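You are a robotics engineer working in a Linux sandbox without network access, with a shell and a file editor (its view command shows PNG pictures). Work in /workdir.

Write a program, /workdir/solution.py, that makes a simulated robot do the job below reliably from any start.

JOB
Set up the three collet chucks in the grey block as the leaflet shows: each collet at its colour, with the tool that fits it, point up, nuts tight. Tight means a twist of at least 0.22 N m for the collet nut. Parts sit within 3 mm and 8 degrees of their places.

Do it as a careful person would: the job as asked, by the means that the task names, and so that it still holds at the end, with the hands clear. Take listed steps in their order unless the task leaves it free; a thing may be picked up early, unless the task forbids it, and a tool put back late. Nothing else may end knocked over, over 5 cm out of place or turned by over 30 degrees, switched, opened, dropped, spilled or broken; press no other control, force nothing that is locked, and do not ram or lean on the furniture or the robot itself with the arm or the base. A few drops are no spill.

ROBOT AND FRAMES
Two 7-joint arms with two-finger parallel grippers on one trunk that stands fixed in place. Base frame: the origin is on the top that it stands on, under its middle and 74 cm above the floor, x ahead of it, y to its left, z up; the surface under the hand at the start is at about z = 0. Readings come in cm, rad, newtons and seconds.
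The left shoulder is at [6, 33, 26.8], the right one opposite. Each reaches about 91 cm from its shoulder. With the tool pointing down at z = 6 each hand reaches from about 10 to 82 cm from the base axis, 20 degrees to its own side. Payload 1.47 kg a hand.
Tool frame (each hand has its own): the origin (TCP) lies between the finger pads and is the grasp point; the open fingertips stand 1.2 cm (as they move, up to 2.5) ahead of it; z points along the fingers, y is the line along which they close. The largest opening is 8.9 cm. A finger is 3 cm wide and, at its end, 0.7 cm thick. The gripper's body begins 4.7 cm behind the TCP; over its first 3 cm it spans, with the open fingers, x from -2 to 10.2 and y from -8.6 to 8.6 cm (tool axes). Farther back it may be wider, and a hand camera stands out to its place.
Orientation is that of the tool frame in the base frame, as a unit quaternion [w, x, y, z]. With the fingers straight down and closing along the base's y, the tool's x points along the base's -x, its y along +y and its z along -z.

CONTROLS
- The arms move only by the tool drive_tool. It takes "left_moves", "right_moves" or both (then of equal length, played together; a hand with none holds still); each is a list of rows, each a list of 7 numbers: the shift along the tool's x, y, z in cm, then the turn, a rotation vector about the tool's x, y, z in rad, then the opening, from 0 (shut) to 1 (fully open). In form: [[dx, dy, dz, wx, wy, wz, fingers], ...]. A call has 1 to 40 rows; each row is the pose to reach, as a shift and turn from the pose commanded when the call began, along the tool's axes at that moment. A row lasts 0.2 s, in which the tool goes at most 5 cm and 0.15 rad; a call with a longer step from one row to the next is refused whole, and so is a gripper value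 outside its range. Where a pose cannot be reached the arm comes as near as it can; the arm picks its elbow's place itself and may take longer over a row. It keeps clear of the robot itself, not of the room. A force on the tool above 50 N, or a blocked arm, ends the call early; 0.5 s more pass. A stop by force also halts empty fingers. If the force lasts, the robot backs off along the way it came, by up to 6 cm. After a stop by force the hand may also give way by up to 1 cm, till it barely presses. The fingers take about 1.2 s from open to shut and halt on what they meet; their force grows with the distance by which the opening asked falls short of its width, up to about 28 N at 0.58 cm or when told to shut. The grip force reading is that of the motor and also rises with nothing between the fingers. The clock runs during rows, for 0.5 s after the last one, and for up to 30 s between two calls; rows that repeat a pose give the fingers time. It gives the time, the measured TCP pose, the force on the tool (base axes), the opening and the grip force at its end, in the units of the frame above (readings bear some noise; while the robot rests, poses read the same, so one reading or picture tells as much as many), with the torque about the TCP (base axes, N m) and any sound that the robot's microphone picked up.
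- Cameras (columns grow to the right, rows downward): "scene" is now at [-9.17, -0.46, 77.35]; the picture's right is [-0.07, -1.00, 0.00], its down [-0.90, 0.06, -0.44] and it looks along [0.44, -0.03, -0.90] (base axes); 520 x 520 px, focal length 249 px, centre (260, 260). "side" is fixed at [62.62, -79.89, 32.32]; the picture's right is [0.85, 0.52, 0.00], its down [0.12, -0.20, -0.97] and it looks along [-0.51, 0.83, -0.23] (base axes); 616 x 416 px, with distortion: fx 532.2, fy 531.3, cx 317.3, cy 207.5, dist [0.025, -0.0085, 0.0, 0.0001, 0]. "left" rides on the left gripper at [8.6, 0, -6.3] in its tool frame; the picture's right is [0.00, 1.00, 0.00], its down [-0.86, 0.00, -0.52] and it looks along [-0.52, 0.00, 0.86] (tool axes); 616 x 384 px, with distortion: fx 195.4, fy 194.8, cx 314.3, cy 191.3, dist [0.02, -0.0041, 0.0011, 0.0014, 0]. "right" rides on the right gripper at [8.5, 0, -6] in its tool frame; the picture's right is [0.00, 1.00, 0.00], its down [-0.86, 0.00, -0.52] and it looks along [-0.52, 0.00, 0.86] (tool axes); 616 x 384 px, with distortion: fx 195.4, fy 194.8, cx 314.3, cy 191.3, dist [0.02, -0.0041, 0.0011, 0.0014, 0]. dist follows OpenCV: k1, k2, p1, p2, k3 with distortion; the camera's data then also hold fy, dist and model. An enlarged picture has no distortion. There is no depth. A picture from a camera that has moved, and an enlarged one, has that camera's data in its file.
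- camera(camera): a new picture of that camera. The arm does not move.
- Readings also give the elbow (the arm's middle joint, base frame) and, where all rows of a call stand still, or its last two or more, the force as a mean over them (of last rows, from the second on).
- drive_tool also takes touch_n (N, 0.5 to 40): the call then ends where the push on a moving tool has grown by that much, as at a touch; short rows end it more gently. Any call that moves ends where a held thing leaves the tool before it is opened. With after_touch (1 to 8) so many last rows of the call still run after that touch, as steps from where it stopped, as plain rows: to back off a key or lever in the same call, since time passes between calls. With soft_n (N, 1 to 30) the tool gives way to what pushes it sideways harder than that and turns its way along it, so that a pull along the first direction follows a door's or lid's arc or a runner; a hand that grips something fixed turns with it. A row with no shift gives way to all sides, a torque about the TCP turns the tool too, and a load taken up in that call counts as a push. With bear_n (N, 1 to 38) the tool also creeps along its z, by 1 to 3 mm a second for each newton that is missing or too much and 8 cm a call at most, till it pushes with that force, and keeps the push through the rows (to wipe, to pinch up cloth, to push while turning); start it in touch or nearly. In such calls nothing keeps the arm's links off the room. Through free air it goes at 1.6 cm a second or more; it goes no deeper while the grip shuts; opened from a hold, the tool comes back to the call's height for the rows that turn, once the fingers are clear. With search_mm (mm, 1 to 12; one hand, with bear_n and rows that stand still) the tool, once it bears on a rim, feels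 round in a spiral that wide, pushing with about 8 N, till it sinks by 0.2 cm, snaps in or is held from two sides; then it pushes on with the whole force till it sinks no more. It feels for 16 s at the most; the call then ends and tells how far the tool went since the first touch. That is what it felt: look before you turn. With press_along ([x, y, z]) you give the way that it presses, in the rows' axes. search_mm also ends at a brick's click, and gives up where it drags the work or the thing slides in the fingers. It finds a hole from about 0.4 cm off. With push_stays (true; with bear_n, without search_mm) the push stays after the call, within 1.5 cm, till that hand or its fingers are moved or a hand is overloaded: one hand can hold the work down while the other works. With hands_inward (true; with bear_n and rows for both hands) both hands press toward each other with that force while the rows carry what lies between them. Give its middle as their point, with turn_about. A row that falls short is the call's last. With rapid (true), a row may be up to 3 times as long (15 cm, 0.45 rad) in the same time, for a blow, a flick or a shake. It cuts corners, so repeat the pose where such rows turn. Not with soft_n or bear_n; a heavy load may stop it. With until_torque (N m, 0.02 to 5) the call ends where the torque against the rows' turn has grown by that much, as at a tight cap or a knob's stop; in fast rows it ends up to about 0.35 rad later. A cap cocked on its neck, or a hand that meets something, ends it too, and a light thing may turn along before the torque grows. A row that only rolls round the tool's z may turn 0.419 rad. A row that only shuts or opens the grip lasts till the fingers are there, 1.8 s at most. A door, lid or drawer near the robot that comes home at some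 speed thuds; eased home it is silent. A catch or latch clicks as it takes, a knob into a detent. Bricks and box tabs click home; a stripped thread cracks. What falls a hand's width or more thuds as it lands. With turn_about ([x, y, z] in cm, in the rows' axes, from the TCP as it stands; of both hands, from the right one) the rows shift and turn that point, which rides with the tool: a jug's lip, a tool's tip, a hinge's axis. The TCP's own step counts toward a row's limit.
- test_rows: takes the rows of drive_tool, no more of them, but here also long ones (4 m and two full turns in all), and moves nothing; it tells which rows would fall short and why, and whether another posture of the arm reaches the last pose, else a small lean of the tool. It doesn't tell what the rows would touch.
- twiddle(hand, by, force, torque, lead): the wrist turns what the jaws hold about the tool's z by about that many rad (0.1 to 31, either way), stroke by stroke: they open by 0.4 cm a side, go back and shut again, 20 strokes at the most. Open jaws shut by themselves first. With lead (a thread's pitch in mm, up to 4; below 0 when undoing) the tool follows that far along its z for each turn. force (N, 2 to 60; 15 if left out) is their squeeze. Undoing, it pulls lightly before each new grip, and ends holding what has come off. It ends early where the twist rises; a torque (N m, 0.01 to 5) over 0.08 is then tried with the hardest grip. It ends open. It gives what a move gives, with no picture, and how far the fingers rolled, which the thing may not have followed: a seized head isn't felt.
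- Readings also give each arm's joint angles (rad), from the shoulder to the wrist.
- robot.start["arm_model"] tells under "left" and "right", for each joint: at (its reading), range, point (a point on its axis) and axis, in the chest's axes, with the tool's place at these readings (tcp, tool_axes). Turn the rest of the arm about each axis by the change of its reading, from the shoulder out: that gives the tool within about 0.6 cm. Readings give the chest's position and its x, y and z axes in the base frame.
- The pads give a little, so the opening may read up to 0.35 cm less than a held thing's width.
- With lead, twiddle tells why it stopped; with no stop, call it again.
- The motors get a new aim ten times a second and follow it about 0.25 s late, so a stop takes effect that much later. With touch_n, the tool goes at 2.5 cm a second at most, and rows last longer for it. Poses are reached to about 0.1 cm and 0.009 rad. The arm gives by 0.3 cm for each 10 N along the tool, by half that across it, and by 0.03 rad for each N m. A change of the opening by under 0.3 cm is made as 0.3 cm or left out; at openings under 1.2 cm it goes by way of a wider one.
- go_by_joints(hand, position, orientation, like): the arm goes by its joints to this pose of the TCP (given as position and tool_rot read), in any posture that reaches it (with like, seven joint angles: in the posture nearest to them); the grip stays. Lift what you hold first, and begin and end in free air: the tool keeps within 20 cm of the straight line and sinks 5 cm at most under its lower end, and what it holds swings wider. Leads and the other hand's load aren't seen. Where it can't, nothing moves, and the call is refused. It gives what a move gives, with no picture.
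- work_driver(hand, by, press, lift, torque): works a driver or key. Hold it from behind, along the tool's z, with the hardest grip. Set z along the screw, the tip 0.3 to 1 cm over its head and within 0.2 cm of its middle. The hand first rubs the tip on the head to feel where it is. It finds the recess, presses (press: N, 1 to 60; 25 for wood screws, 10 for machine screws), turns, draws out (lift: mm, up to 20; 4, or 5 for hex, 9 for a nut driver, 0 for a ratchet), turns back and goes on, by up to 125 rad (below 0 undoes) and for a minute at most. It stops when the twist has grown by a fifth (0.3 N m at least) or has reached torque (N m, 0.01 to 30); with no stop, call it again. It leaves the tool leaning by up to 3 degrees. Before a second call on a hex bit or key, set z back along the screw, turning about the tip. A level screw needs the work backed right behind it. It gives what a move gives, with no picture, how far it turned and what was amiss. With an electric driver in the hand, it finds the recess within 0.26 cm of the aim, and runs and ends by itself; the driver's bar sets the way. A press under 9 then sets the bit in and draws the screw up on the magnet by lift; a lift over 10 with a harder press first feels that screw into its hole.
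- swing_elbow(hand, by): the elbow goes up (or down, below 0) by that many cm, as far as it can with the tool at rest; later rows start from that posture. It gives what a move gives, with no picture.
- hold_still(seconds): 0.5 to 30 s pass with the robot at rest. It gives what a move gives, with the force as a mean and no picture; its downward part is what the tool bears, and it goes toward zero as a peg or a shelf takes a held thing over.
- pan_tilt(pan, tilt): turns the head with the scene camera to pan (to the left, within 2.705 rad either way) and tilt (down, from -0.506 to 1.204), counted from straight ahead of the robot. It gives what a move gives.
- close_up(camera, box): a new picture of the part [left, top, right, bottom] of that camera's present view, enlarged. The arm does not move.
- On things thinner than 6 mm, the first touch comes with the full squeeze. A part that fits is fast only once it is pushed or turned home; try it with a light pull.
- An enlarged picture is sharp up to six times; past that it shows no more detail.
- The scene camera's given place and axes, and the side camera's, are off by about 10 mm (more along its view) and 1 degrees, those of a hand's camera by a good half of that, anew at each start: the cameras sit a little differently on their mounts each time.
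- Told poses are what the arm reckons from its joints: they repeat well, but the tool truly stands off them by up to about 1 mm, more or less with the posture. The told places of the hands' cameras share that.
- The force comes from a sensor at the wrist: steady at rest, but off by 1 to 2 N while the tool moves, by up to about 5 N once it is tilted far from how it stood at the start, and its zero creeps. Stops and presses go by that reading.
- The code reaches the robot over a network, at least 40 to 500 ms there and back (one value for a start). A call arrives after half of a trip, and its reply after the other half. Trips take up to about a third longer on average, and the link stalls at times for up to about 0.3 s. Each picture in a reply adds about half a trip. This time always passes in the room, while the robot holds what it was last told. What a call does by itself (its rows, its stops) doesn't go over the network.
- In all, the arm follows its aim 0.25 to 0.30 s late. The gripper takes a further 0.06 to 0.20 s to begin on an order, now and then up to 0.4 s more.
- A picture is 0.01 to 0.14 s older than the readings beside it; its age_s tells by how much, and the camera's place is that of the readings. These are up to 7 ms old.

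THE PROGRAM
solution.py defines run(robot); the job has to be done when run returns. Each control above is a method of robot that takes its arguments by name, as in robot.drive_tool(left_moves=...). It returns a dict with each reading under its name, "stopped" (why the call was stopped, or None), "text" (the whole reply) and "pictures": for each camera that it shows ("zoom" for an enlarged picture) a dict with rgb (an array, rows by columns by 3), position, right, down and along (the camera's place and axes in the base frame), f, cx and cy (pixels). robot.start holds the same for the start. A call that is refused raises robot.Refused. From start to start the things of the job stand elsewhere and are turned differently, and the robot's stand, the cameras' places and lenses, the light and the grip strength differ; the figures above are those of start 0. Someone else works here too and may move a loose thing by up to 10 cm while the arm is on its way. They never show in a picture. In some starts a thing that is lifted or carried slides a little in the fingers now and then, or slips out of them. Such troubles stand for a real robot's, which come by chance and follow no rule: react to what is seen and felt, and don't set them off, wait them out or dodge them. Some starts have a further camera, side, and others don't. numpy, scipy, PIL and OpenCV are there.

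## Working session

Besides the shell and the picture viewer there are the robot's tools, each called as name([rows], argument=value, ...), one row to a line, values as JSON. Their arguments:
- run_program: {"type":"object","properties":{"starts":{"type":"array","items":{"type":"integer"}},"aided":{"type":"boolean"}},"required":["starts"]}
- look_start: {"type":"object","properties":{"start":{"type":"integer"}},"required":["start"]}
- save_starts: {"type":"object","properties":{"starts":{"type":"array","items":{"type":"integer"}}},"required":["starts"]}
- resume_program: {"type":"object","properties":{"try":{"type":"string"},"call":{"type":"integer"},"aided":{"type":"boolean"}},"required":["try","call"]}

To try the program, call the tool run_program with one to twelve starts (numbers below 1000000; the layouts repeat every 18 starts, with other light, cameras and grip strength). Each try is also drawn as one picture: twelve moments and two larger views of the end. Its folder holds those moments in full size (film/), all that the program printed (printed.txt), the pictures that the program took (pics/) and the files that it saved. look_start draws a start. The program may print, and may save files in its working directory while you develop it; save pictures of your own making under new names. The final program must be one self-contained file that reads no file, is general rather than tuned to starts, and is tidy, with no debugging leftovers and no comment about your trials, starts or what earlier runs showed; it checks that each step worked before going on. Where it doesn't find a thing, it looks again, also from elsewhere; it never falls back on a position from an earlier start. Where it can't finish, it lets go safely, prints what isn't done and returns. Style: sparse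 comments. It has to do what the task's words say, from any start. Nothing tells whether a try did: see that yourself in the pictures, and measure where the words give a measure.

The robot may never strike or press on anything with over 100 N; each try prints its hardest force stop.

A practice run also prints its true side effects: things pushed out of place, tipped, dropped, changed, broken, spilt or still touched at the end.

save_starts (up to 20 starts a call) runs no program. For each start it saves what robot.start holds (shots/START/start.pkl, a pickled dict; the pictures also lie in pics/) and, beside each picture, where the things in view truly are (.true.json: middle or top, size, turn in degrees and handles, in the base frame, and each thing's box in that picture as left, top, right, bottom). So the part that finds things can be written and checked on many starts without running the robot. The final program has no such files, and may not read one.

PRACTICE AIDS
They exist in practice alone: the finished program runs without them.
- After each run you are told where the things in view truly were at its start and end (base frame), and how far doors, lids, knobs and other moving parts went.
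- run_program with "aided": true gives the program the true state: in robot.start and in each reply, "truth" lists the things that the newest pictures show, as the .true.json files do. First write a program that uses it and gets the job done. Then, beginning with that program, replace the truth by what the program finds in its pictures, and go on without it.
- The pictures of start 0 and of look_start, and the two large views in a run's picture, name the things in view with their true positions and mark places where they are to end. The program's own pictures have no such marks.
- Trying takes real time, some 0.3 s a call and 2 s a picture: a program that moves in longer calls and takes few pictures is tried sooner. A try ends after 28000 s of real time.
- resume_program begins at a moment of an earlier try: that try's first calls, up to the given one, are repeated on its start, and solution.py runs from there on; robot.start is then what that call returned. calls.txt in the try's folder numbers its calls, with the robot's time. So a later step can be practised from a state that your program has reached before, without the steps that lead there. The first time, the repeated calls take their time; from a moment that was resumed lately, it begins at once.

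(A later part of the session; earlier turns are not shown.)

run_program(starts=[112,113,114,115,116,117,118,119], aided=true)

```text
start 112: the program ran to its end; ended at 3048 s after 1225 calls; force stops 0; side effects: chuck nut on the floor; chuck nut was dropped, not set down; chuck was dropped, not set down; collet blue was dropped, not set down; picture: runs/032_start112/film.png
truly, at the start (base frame, cm): collet chuck middle [47.1, 5.4, 4.8], turned 158.0 degrees; red collet middle [13.0, -49.7, 1.7], turned -122.0 degrees; gold drill middle [44.3, -54.2, 4.9], turned -103.0 degrees; collet chuck middle [28.6, 5.1, 2.2], turned -72.0 degrees; blue collet middle [35.0, -56.5, 1.7], turned 89.0 degrees; silver reamer middle [43.2, -58.9, 4.9], turned -103.0 degrees; collet chuck middle [26.4, -4.9, 2.2], turned 56.0 degrees; yellow collet middle [34.8, -41.6, 1.7], turned 64.0 degrees; black tap middle [45.3, -49.5, 4.9], turned -103.0 degrees; collet nut middle [17.5, -39.9, 1.0], turned -19.0 degrees; collet nut middle [31.9, -50.6, 1.0], turned -83.0 degrees; collet nut middle [40.4, -66.3, 1.0], turned -118.0 degrees; collet chuck leaflet middle [57.6, -23.9, 13.3], turned -92.0 degrees; chuck carrier block middle [17.9, 7.5, 2.7], turned -68.0 degrees
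truly, at the end (base frame, cm): collet chuck middle [27.0, -25.0, 5.4], turned 88.0 degrees; red collet middle [27.0, -17.5, 9.5], turned 14.0 degrees; gold drill middle [27.0, -17.5, 11.0], turned -102.0 degrees; collet chuck middle [27.0, -17.5, 5.4], turned 88.0 degrees; blue collet middle [27.0, -24.9, 9.5], turned 163.0 degrees; silver reamer middle [27.0, -24.9, 11.0], turned -47.0 degrees; collet chuck middle [27.0, -32.5, 5.4], turned -89.0 degrees; yellow collet middle [27.0, -32.5, 9.5], turned 91.0 degrees; black tap middle [27.0, -32.5, 11.0], turned -75.0 degrees; collet nut middle [27.0, -17.5, 10.6], turned 2.0 degrees; collet nut middle [27.0, -24.9, 10.6], turned -69.0 degrees; collet nut middle [68.3, -92.3, -73.0], turned -174.0 degrees
red: the chuck is not where it was
red: the chuck is not where it was
red: a part has been moved
red: the chuck slipped out of the fingers
red: the chuck slipped out of the fingers
red: a part has been moved
red: the red collet slipped out of the fingers
blue: the blue collet slipped out of the fingers
red: the gold drill slipped out of the fingers
yellow: the nut slipped out of the fingers
yellow: the nut was not found
yellow: the nut was not found
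yellow: the nut was not found
yellow: the nut was not found
yellow: the nut was not found
yellow: the nut is not where it was
yellow: the nut was not found
yellow: the nut was not found
yellow: the nut was not found
yellow: the nut was not found
yellow: the nut was not found
yellow: the nut was not found
yellow: the nut was not found
yellow: the nut was not found
yellow: the nut was not found
yellow: the nut was not found
yellow: the nut was not found
yellow: the nut was not found
yellow: the nut was not found
yellow: the nut was not found
Stopped: the nut could not be set in at yellow.
Not done: nut at yellow, tightening at yellow.

start 113: the program ran to its end; ended at 900 s after 357 calls; force stops 0; side effects: none; picture: runs/032_start113/film.png
truly, at the start (base frame, cm): collet chuck middle [45.9, 39.1, 4.8], turned 90.0 degrees; red collet middle [12.5, -11.8, 1.7], turned 147.0 degrees; gold drill middle [43.5, -8.2, 4.9], turned -67.0 degrees; collet chuck middle [22.5, 28.6, 5.4], turned -119.0 degrees; blue collet middle [5.3, -15.5, 1.7], turned -155.0 degrees; silver reamer middle [45.4, -12.6, 4.9], turned -67.0 degrees; collet chuck middle [45.6, 17.8, 4.8], turned -77.0 degrees; yellow collet middle [27.9, -18.2, 1.7], turned 37.0 degrees; black tap middle [41.6, -3.8, 4.9], turned -67.0 degrees; collet nut middle [33.1, -11.7, 1.0], turned -6.0 degrees; collet nut middle [33.7, -23.4, 1.0], turned -108.0 degrees; collet nut middle [19.2, -30.1, 1.0], turned -32.0 degrees; collet chuck leaflet middle [59.7, 9.9, 13.3], turned -90.0 degrees; drill block middle [43.5, -8.2, 1.5], turned -67.0 degrees; chuck carrier block middle [22.5, 28.6, 2.7], turned -119.0 degrees
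truly, at the end (base frame, cm): collet chuck middle [27.0, 5.0, 5.5], turned -89.0 degrees; red collet middle [12.5, -11.8, 1.7], turned 147.0 degrees; gold drill middle [43.5, -8.2, 4.9], turned -67.0 degrees; collet chuck middle [27.0, 12.5, 5.5], turned -88.0 degrees; blue collet middle [5.3, -15.5, 1.7], turned -155.0 degrees; silver reamer middle [45.4, -12.6, 4.9], turned -67.0 degrees; collet chuck middle [33.6, 4.5, 2.1], turned 87.0 degrees; yellow collet middle [27.9, -18.2, 1.7], turned 37.0 degrees; black tap middle [41.6, -3.8, 4.9], turned -67.0 degrees; collet nut middle [33.1, -11.7, 1.0], turned -6.0 degrees; collet nut middle [33.7, -23.4, 1.0], turned -108.0 degrees; collet nut middle [19.2, -30.1, 1.0], turned -32.0 degrees
blue: the chuck slipped out of the fingers
blue: the chuck slipped out of the fingers
blue: the chuck slipped out of the fingers
yellow: the chuck slipped out of the fingers
yellow: the fingers met something at the chuck
yellow: the fingers met something at the chuck
yellow: the fingers met something at the chuck
yellow: the fingers met something at the chuck
yellow: the fingers met something at the chuck
yellow: the fingers met something at the chuck
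yellow: the fingers met something at the chuck
yellow: the fingers met something at the chuck
yellow: the fingers met something at the chuck
yellow: the fingers met something at the chuck
yellow: the fingers met something at the chuck
yellow: the fingers met something at the chuck
yellow: the fingers met something at the chuck
yellow: the fingers met something at the chuck
yellow: the fingers met something at the chuck
yellow: the fingers met something at the chuck
yellow: the chuck is out of reach
yellow: the chuck is out of reach
yellow: the fingers met something at the chuck
yellow: the fingers met something at the chuck
Stopped: the chuck could not be set in at yellow.
Not done: red collet at red, gold drill at red, nut at red, blue collet at blue, silver reamer at blue, nut at blue, chuck at yellow, yellow collet at yellow, black tap at yellow, nut at yellow, tightening at red, tightening at blue, tightening at yellow.

start 114: the program ran to its end; ended at 1721 s after 1400 calls; force stops 0; side effects: none; picture: runs/032_start114/film.png
truly, at the start (base frame, cm): collet chuck middle [14.9, 21.7, 2.1], turned -119.0 degrees; red collet middle [17.6, -40.6, 1.7], turned 27.0 degrees; gold drill middle [36.7, -33.1, 4.9], turned -72.0 degrees; collet chuck middle [28.4, 6.3, 4.8], turned 23.0 degrees; blue collet middle [17.5, -50.2, 1.7], turned -7.0 degrees; silver reamer middle [38.2, -37.7, 4.9], turned -72.0 degrees; collet chuck middle [32.0, -7.5, 4.8], turned -98.0 degrees; yellow collet middle [4.2, -19.7, 1.7], turned 110.0 degrees; black tap middle [35.2, -28.5, 4.9], turned -72.0 degrees; collet nut middle [28.0, -32.7, 1.0], turned 98.0 degrees; collet nut middle [22.9, -40.7, 1.0], turned -6.0 degrees; collet nut middle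 [26.7, -52.7, 1.0], turned 160.0 degrees; drill block middle [36.7, -33.1, 1.5], turned -72.0 degrees; collet chuck leaflet middle [55.5, -12.3, 13.3], turned -97.0 degrees
truly, at the end (base frame, cm): collet chuck middle [22.0, -12.5, 5.5], turned 90.0 degrees; red collet middle [22.0, -12.5, 9.6], turned 102.0 degrees; gold drill middle [36.7, -33.1, 4.9], turned -72.0 degrees; collet chuck middle [22.0, -27.5, 5.5], turned 90.0 degrees; blue collet middle [22.0, -20.0, 9.6], turned 51.0 degrees; silver reamer middle [38.2, -37.7, 4.9], turned -72.0 degrees; collet chuck middle [22.0, -20.0, 5.5], turned -90.0 degrees; yellow collet middle [14.6, -38.0, 1.0], turned 168.0 degrees; black tap middle [35.2, -28.5, 4.9], turned -72.0 degrees; collet nut middle [28.0, -32.7, 1.0], turned 98.0 degrees; collet nut middle [22.9, -40.7, 1.0], turned -6.0 degrees; collet nut middle [26.7, -52.7, 1.0], turned 160.0 degrees
blue: the chuck stands too high
yellow: the chuck slipped out of the fingers
yellow: the chuck stands too high
yellow: the yellow collet slipped out of the fingers
yellow: the yellow collet is out of reach
yellow: the yellow collet is out of reach
yellow: the yellow collet is out of reach
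yellow: the yellow collet is out of reach
yellow: the yellow collet was not found
yellow: the yellow collet is out of reach
yellow: the yellow collet is out of reach
yellow: the yellow collet is out of reach
yellow: the yellow collet is out of reach
yellow: the yellow collet was not found
yellow: the yellow collet is out of reach
yellow: the yellow collet is out of reach
yellow: the yellow collet is out of reach
yellow: the yellow collet is out of reach
yellow: the yellow collet is out of reach
yellow: the yellow collet is out of reach
yellow: the yellow collet was not found
yellow: the yellow collet is out of reach
yellow: the yellow collet is out of reach
yellow: the yellow collet is out of reach
Stopped: the yellow collet could not be set in at yellow.
Not done: gold drill at red, nut at red, silver reamer at blue, nut at blue, yellow collet at yellow, black tap at yellow, nut at yellow, tightening at red, tightening at blue, tightening at yellow.

start 115: the program ran to its end; ended at 2056 s after 855 calls; force stops 0; side effects: chuck was dropped, not set down; chuck nut was dropped, not set down; collet red was dropped, not set down; picture: runs/032_start115/film.png
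truly, at the start (base frame, cm): collet chuck middle [37.6, 27.7, 4.8], turned 177.0 degrees; red collet middle [7.1, -24.9, 1.7], turned -93.0 degrees; gold drill middle [39.5, -39.2, 4.9], turned -101.0 degrees; collet chuck middle [32.1, 6.2, 4.8], turned -87.0 degrees; blue collet middle [18.5, -41.8, 1.7], turned 134.0 degrees; silver reamer middle [38.5, -43.9, 4.9], turned -101.0 degrees; collet chuck middle [18.7, 8.4, 2.2], turned -98.0 degrees; yellow collet middle [18.3, -33.4, 1.7], turned -15.0 degrees; black tap middle [40.4, -34.5, 4.9], turned -101.0 degrees; collet nut middle [33.1, -24.3, 1.0], turned 175.0 degrees; collet nut middle [26.4, -31.6, 1.0], turned 99.0 degrees; collet nut middle [33.0, -54.7, 1.0], turned 42.0 degrees; chuck carrier block middle [25.5, 19.0, 2.7], turned -90.0 degrees; collet chuck leaflet middle [58.0, -7.7, 13.3], turned -92.0 degrees; drill block middle [39.5, -39.2, 1.5], turned -101.0 degrees
truly, at the end (base frame, cm): collet chuck middle [22.0, -10.0, 5.4], turned -92.0 degrees; red collet middle [22.0, -2.5, 9.5], turned 13.0 degrees; gold drill middle [22.0, -2.6, 11.0], turned -151.0 degrees; collet chuck middle [22.0, -2.5, 5.4], turned -92.0 degrees; blue collet middle [22.0, -10.0, 9.5], turned 178.0 degrees; silver reamer middle [21.9, -10.1, 11.0], turned -47.0 degrees; collet chuck middle [22.0, -17.5, 5.4], turned -92.0 degrees; yellow collet middle [22.0, -17.5, 9.5], turned -3.0 degrees; black tap middle [22.0, -17.4, 11.0], turned -108.0 degrees; collet nut middle [22.0, -2.5, 10.6], turned 175.0 degrees; collet nut middle [22.0, -17.5, 10.6], turned 76.0 degrees; collet nut middle [22.0, -10.0, 10.6], turned 104.0 degrees
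red: the chuck slipped out of the fingers
blue: the chuck slipped out of the fingers
blue: the chuck stands too high
red: the red collet slipped out of the fingers
red: the red collet is not where it was
red: the red collet is out of reach
red: a part has been moved
red: the red collet is out of reach
red: a part has been moved
red: a part has been moved
red: the red collet has to be taken anew for the red place
red: the gold drill slipped out of the fingers
red: a part has been moved
blue: the nut slipped out of the fingers
yellow: the nut is out of reach
yellow: the nut is out of reach
yellow: the nut is out of reach
yellow: the nut is out of reach
yellow: the nut was not found
yellow: a part has been moved
yellow: the nut is out of reach
yellow: the nut is out of reach
yellow: the nut is out of reach
yellow: the nut slipped out of the fingers
All three chucks are set up.

start 116: the program ran to its end; ended at 3321 s after 1455 calls; force stops 0; side effects: chuck nut on the floor; picture: runs/032_start116/film.png
truly, at the start (base frame, cm): collet chuck middle [37.3, 25.8, 4.8], turned 168.0 degrees; red collet middle [35.2, -32.2, 1.7], turned -137.0 degrees; gold drill middle [44.5, -28.1, 4.9], turned -102.0 degrees; collet chuck middle [35.4, 17.1, 4.8], turned -130.0 degrees; blue collet middle [18.1, -45.6, 1.7], turned -76.0 degrees; silver reamer middle [43.5, -32.8, 4.9], turned -102.0 degrees; collet chuck middle [24.9, 5.1, 5.4], turned -95.0 degrees; yellow collet middle [17.4, -28.6, 1.7], turned 61.0 degrees; black tap middle [45.5, -23.4, 4.9], turned -102.0 degrees; collet nut middle [34.5, -21.3, 1.0], turned 95.0 degrees; collet nut middle [28.5, -39.0, 1.0], turned 122.0 degrees; collet nut middle [37.5, -53.5, 1.0], turned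 -64.0 degrees; collet chuck leaflet middle [60.2, -19.0, 13.3], turned -91.0 degrees; drill block middle [44.5, -28.1, 1.5], turned -102.0 degrees; chuck carrier block middle [25.5, 11.9, 2.7], turned -95.0 degrees
truly, at the end (base frame, cm): collet chuck middle [27.0, -22.5, 5.5], turned -90.0 degrees; red collet middle [27.0, -7.5, 9.5], turned -110.0 degrees; gold drill middle [27.0, -7.5, 11.0], turned -32.0 degrees; collet chuck middle [27.0, -15.0, 5.4], turned -92.0 degrees; blue collet middle [26.9, -14.9, 9.5], turned 178.0 degrees; silver reamer middle [26.9, -14.9, 11.0], turned -77.0 degrees; collet chuck middle [27.0, -7.5, 5.4], turned -92.0 degrees; yellow collet middle [27.1, -22.5, 9.6], turned 60.0 degrees; black tap middle [27.1, -22.5, 11.1], turned -105.0 degrees; collet nut middle [27.0, -7.5, 10.6], turned 106.0 degrees; collet nut middle [27.0, -15.0, 10.6], turned 153.0 degrees; collet nut middle [-74.5, -18.4, -72.1], turned -57.0 degrees
yellow: the chuck slipped out of the fingers
yellow: the chuck stands too high
blue: the blue collet slipped out of the fingers
red: the gold drill slipped out of the fingers
yellow: the nut slipped out of the fingers
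yellow: the nut was not found
yellow: the nut was not found
yellow: the nut was not found
yellow: the nut was not found
yellow: the nut was not found
yellow: the nut was not found
yellow: the nut was not found
yellow: the nut was not found
yellow: the nut was not found
yellow: the nut was not found
yellow: the nut was not found
yellow: the nut was not found
yellow: the nut was not found
yellow: the nut was not found
yellow: the nut was not found
yellow: the nut was not found
yellow: the nut was not found
yellow: the nut was not found
yellow: the nut was not found
yellow: the nut was not found
Stopped: the nut could not be set in at yellow.
Not done: nut at yellow, tightening at yellow.

start 117: the program ran to its end; ended at 1957 s after 778 calls; force stops 0; side effects: none; picture: runs/032_start117/film.png
truly, at the start (base frame, cm): collet chuck middle [13.2, 24.1, 4.8], turned 143.0 degrees; red collet middle [16.9, -23.1, 1.7], turned -3.0 degrees; gold drill middle [48.5, -31.4, 4.9], turned -95.0 degrees; collet chuck middle [47.1, 5.6, 4.8], turned 12.0 degrees; blue collet middle [27.7, -43.0, 1.7], turned -162.0 degrees; silver reamer middle [48.1, -36.2, 4.9], turned -95.0 degrees; collet chuck middle [38.5, 2.5, 4.8], turned 135.0 degrees; yellow collet middle [19.8, -29.1, 1.7], turned 45.0 degrees; black tap middle [48.9, -26.7, 4.9], turned -95.0 degrees; collet nut middle [36.4, -27.0, 1.0], turned 30.0 degrees; collet nut middle [41.6, -39.1, 1.0], turned -99.0 degrees; collet nut middle [23.0, -52.6, 1.0], turned -126.0 degrees; drill block middle [48.5, -31.4, 1.5], turned -95.0 degrees; chuck carrier block middle [30.5, 14.0, 2.7], turned -90.0 degrees; collet chuck leaflet middle [64.6, -10.1, 13.3], turned -91.0 degrees
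truly, at the end (base frame, cm): collet chuck middle [27.0, -15.0, 5.5], turned -89.0 degrees; red collet middle [16.9, -23.1, 1.7], turned -3.0 degrees; gold drill middle [48.5, -31.4, 4.9], turned -95.0 degrees; collet chuck middle [35.7, -49.0, 2.1], turned 16.0 degrees; blue collet middle [27.7, -43.0, 1.7], turned -162.0 degrees; silver reamer middle [48.1, -36.2, 4.9], turned -95.0 degrees; collet chuck middle [27.0, -7.5, 5.5], turned 90.0 degrees; yellow collet middle [19.8, -29.1, 1.7], turned 45.0 degrees; black tap middle [48.9, -26.7, 4.9], turned -95.0 degrees; collet nut middle [36.7, -26.8, 1.0], turned 30.0 degrees; collet nut middle [41.9, -39.5, 1.0], turned -96.0 degrees; collet nut middle [23.0, -52.6, 1.0], turned -126.0 degrees
blue: the chuck slipped out of the fingers
yellow: the chuck was not found
yellow: the chuck was not found
yellow: the chuck was not found
yellow: the chuck was not found
yellow: the chuck was not found
yellow: the chuck was not found
yellow: the chuck was not found
yellow: the chuck was not found
yellow: the chuck was not found
yellow: the chuck was not found
yellow: the chuck was not found
yellow: the chuck was not found
yellow: the chuck was not found
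yellow: the chuck is out of reach
yellow: the chuck is out of reach
yellow: the chuck is out of reach
yellow: the chuck is out of reach
yellow: the chuck is out of reach
yellow: the chuck is out of reach
yellow: the chuck is out of reach
yellow: the chuck is out of reach
Stopped: the chuck could not be set in at yellow.
Not done: red collet at red, gold drill at red, nut at red, blue collet at blue, silver reamer at blue, nut at blue, chuck at yellow, yellow collet at yellow, black tap at yellow, nut at yellow, tightening at red, tightening at blue, tightening at yellow.

start 118: the program ran to its end; ended at 921 s after 454 calls; force stops 0; side effects: chuck was dropped, not set down; chuck tap was dropped, not set down; collet red was dropped, not set down; picture: runs/032_start118/film.png
truly, at the start (base frame, cm): collet chuck middle [23.5, 40.6, 5.4], turned -82.0 degrees; red collet middle [4.9, -12.2, 1.7], turned -134.0 degrees; gold drill middle [44.2, -21.3, 4.9], turned -74.0 degrees; collet chuck middle [39.7, 25.1, 4.8], turned -105.0 degrees; blue collet middle [7.8, -20.1, 1.7], turned -74.0 degrees; silver reamer middle [45.6, -25.9, 4.9], turned -74.0 degrees; collet chuck middle [22.7, 18.6, 2.3], turned 93.0 degrees; yellow collet middle [14.3, -5.6, 1.7], turned -118.0 degrees; black tap middle [42.9, -16.7, 4.9], turned -74.0 degrees; collet nut middle [40.3, -6.7, 1.0], turned 97.0 degrees; collet nut middle [27.9, -23.3, 1.0], turned -139.0 degrees; collet nut middle [35.6, -37.1, 1.0], turned -161.0 degrees; collet chuck leaflet middle [55.7, 12.9, 13.3], turned -93.0 degrees; chuck carrier block middle [24.4, 33.9, 2.7], turned -82.0 degrees; drill block middle [44.2, -21.3, 1.5], turned -74.0 degrees
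truly, at the end (base frame, cm): collet chuck middle [27.0, -2.5, 5.5], turned -90.0 degrees; red collet middle [27.0, 12.5, 9.5], turned -67.0 degrees; gold drill middle [27.0, 12.5, 11.1], turned -14.0 degrees; collet chuck middle [27.0, 5.0, 5.4], turned -90.0 degrees; blue collet middle [27.0, 5.1, 9.5], turned -74.0 degrees; silver reamer middle [27.0, 5.1, 11.0], turned -30.0 degrees; collet chuck middle [27.0, 12.5, 5.5], turned 90.0 degrees; yellow collet middle [27.0, -2.5, 9.6], turned -103.0 degrees; black tap middle [42.7, -9.4, 0.6], turned 86.0 degrees; collet nut middle [40.3, -6.7, 1.0], turned 97.0 degrees; collet nut middle [27.9, -23.3, 1.0], turned -139.0 degrees; collet nut middle [35.6, -37.1, 1.0], turned -161.0 degrees
yellow: the chuck slipped out of the fingers
red: the red collet slipped out of the fingers
yellow: the black tap slipped out of the fingers
yellow: the black tap is out of reach
yellow: the black tap is out of reach
yellow: the black tap is out of reach
yellow: the black tap is out of reach
yellow: the black tap was not found
yellow: the fingers did not close on the black tap
yellow: the black tap is out of reach
yellow: the black tap is out of reach
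yellow: the black tap is out of reach
yellow: the black tap is out of reach
yellow: the black tap was not found
yellow: the fingers did not close on the black tap
yellow: the black tap is out of reach
yellow: the black tap is out of reach
yellow: the black tap is out of reach
yellow: the black tap is out of reach
yellow: the black tap is out of reach
yellow: the black tap is out of reach
yellow: the black tap is out of reach
yellow: the black tap is out of reach
Stopped: the black tap could not be set in at yellow.
Not done: nut at red, nut at blue, black tap at yellow, nut at yellow, tightening at red, tightening at blue, tightening at yellow.

start 119: the program ran to its end; ended at 1628 s after 600 calls; force stops 0; side effects: chuck was dropped, not set down; collet blue was dropped, not set down; chuck tap was dropped, not set down; chuck nut was dropped, not set down; picture: runs/032_start119/film.png
truly, at the start (base frame, cm): collet chuck middle [18.0, 24.3, 2.2], turned -102.0 degrees; red collet middle [21.5, -41.3, 1.7], turned -81.0 degrees; gold drill middle [38.4, -29.7, 4.9], turned -97.0 degrees; collet chuck middle [36.0, 14.2, 4.8], turned 6.0 degrees; blue collet middle [26.7, -47.4, 1.7], turned 83.0 degrees; silver reamer middle [37.8, -34.5, 4.9], turned -97.0 degrees; collet chuck middle [37.4, 0.7, 2.2], turned -45.0 degrees; yellow collet middle [15.3, -22.8, 1.7], turned 50.0 degrees; black tap middle [39.0, -25.0, 4.9], turned -97.0 degrees; collet nut middle [19.4, -29.0, 1.0], turned -63.0 degrees; collet nut middle [31.4, -46.1, 1.0], turned -177.0 degrees; collet nut middle [32.6, -52.6, 1.0], turned -142.0 degrees; collet chuck leaflet middle [56.0, -21.3, 13.3], turned -83.0 degrees; chuck carrier block middle [27.9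, 15.5, 2.7], turned -85.0 degrees; drill block middle [38.4, -29.7, 1.5], turned -97.0 degrees
truly, at the end (base frame, cm): collet chuck middle [27.0, -7.5, 5.4], turned -92.0 degrees; red collet middle [27.0, -7.5, 9.5], turned 28.0 degrees; gold drill middle [27.0, -7.5, 11.0], turned -61.0 degrees; collet chuck middle [27.0, -22.5, 5.4], turned -92.0 degrees; blue collet middle [27.0, -15.0, 9.5], turned -63.0 degrees; silver reamer middle [27.0, -15.0, 11.0], turned -46.0 degrees; collet chuck middle [27.0, -15.0, 5.4], turned -91.0 degrees; yellow collet middle [27.0, -22.4, 9.5], turned 53.0 degrees; black tap middle [27.0, -22.4, 11.0], turned 141.0 degrees; collet nut middle [27.0, -7.5, 10.6], turned -38.0 degrees; collet nut middle [27.0, -22.5, 10.6], turned 155.0 degrees; collet nut middle [27.0, -15.0, 10.6], turned -90.0 degrees
red: the chuck is not where it was
red: the chuck stands too high
blue: the chuck slipped out of the fingers
blue: a part has been moved
blue: the chuck stands too high
yellow: the fingers met something at the chuck
yellow: the chuck stands too high
red: the red collet slipped out of the fingers
blue: the blue collet slipped out of the fingers
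yellow: the black tap slipped out of the fingers
blue: the nut slipped out of the fingers
yellow: the fingers met something at the nut
yellow: the fingers met something at the nut
yellow: the nut slipped out of the fingers
yellow: the nut is not where it was
All three chucks are set up.
```

```bash
cd /workdir; ls; wc -l src/*.py; cat build.sh
```

```text
__pycache__
build.sh
cal.pkl
col.pkl
d1.py
d2.py
dbg.py
dev.py
dev_old.py
ed.py
fake.py
fing.pkl
g1.py
g10.py
g11.py
g12.py
g13.py
g14.py
g15.py
g16.py
g2.py
g3.py
g4.py
g5.py
g6.py
g7.py
g8.py
g9.py
held.py
lg.py
lie.py
logmont.py
lst.py
m0.py
m1.py
m1b.py
m2.py
m3.py
mg.py
mg2.py
mg3.py
mgs.sh
mont.py
mounts.pkl
mr.py
off.py
old
only_survey.py
pics
rk.py
ro.py
rp.py
runs
s1.py
s2.py
s3.py
sab.py
sh.py
shots
solution.py
src
start0
t1.py
t2.py
t3.py
t4.py
t5.py
t6.py
t7.py
v
x_base.py
   137 src/a_geom.py
    98 src/b_kin.py
   379 src/c_hand.py
   159 src/d_see.py
   138 src/e_shapes.py
   254 src/f_fit.py
   226 src/g_world.py
   614 src/h_job.py
  2005 total
#!/bin/bash
# build.sh [extra files...] -> solution.py
cd /workdir; cat src/*.py "$@" > solution.py; python3 -m py_compile solution.py && wc -l solution.py
```

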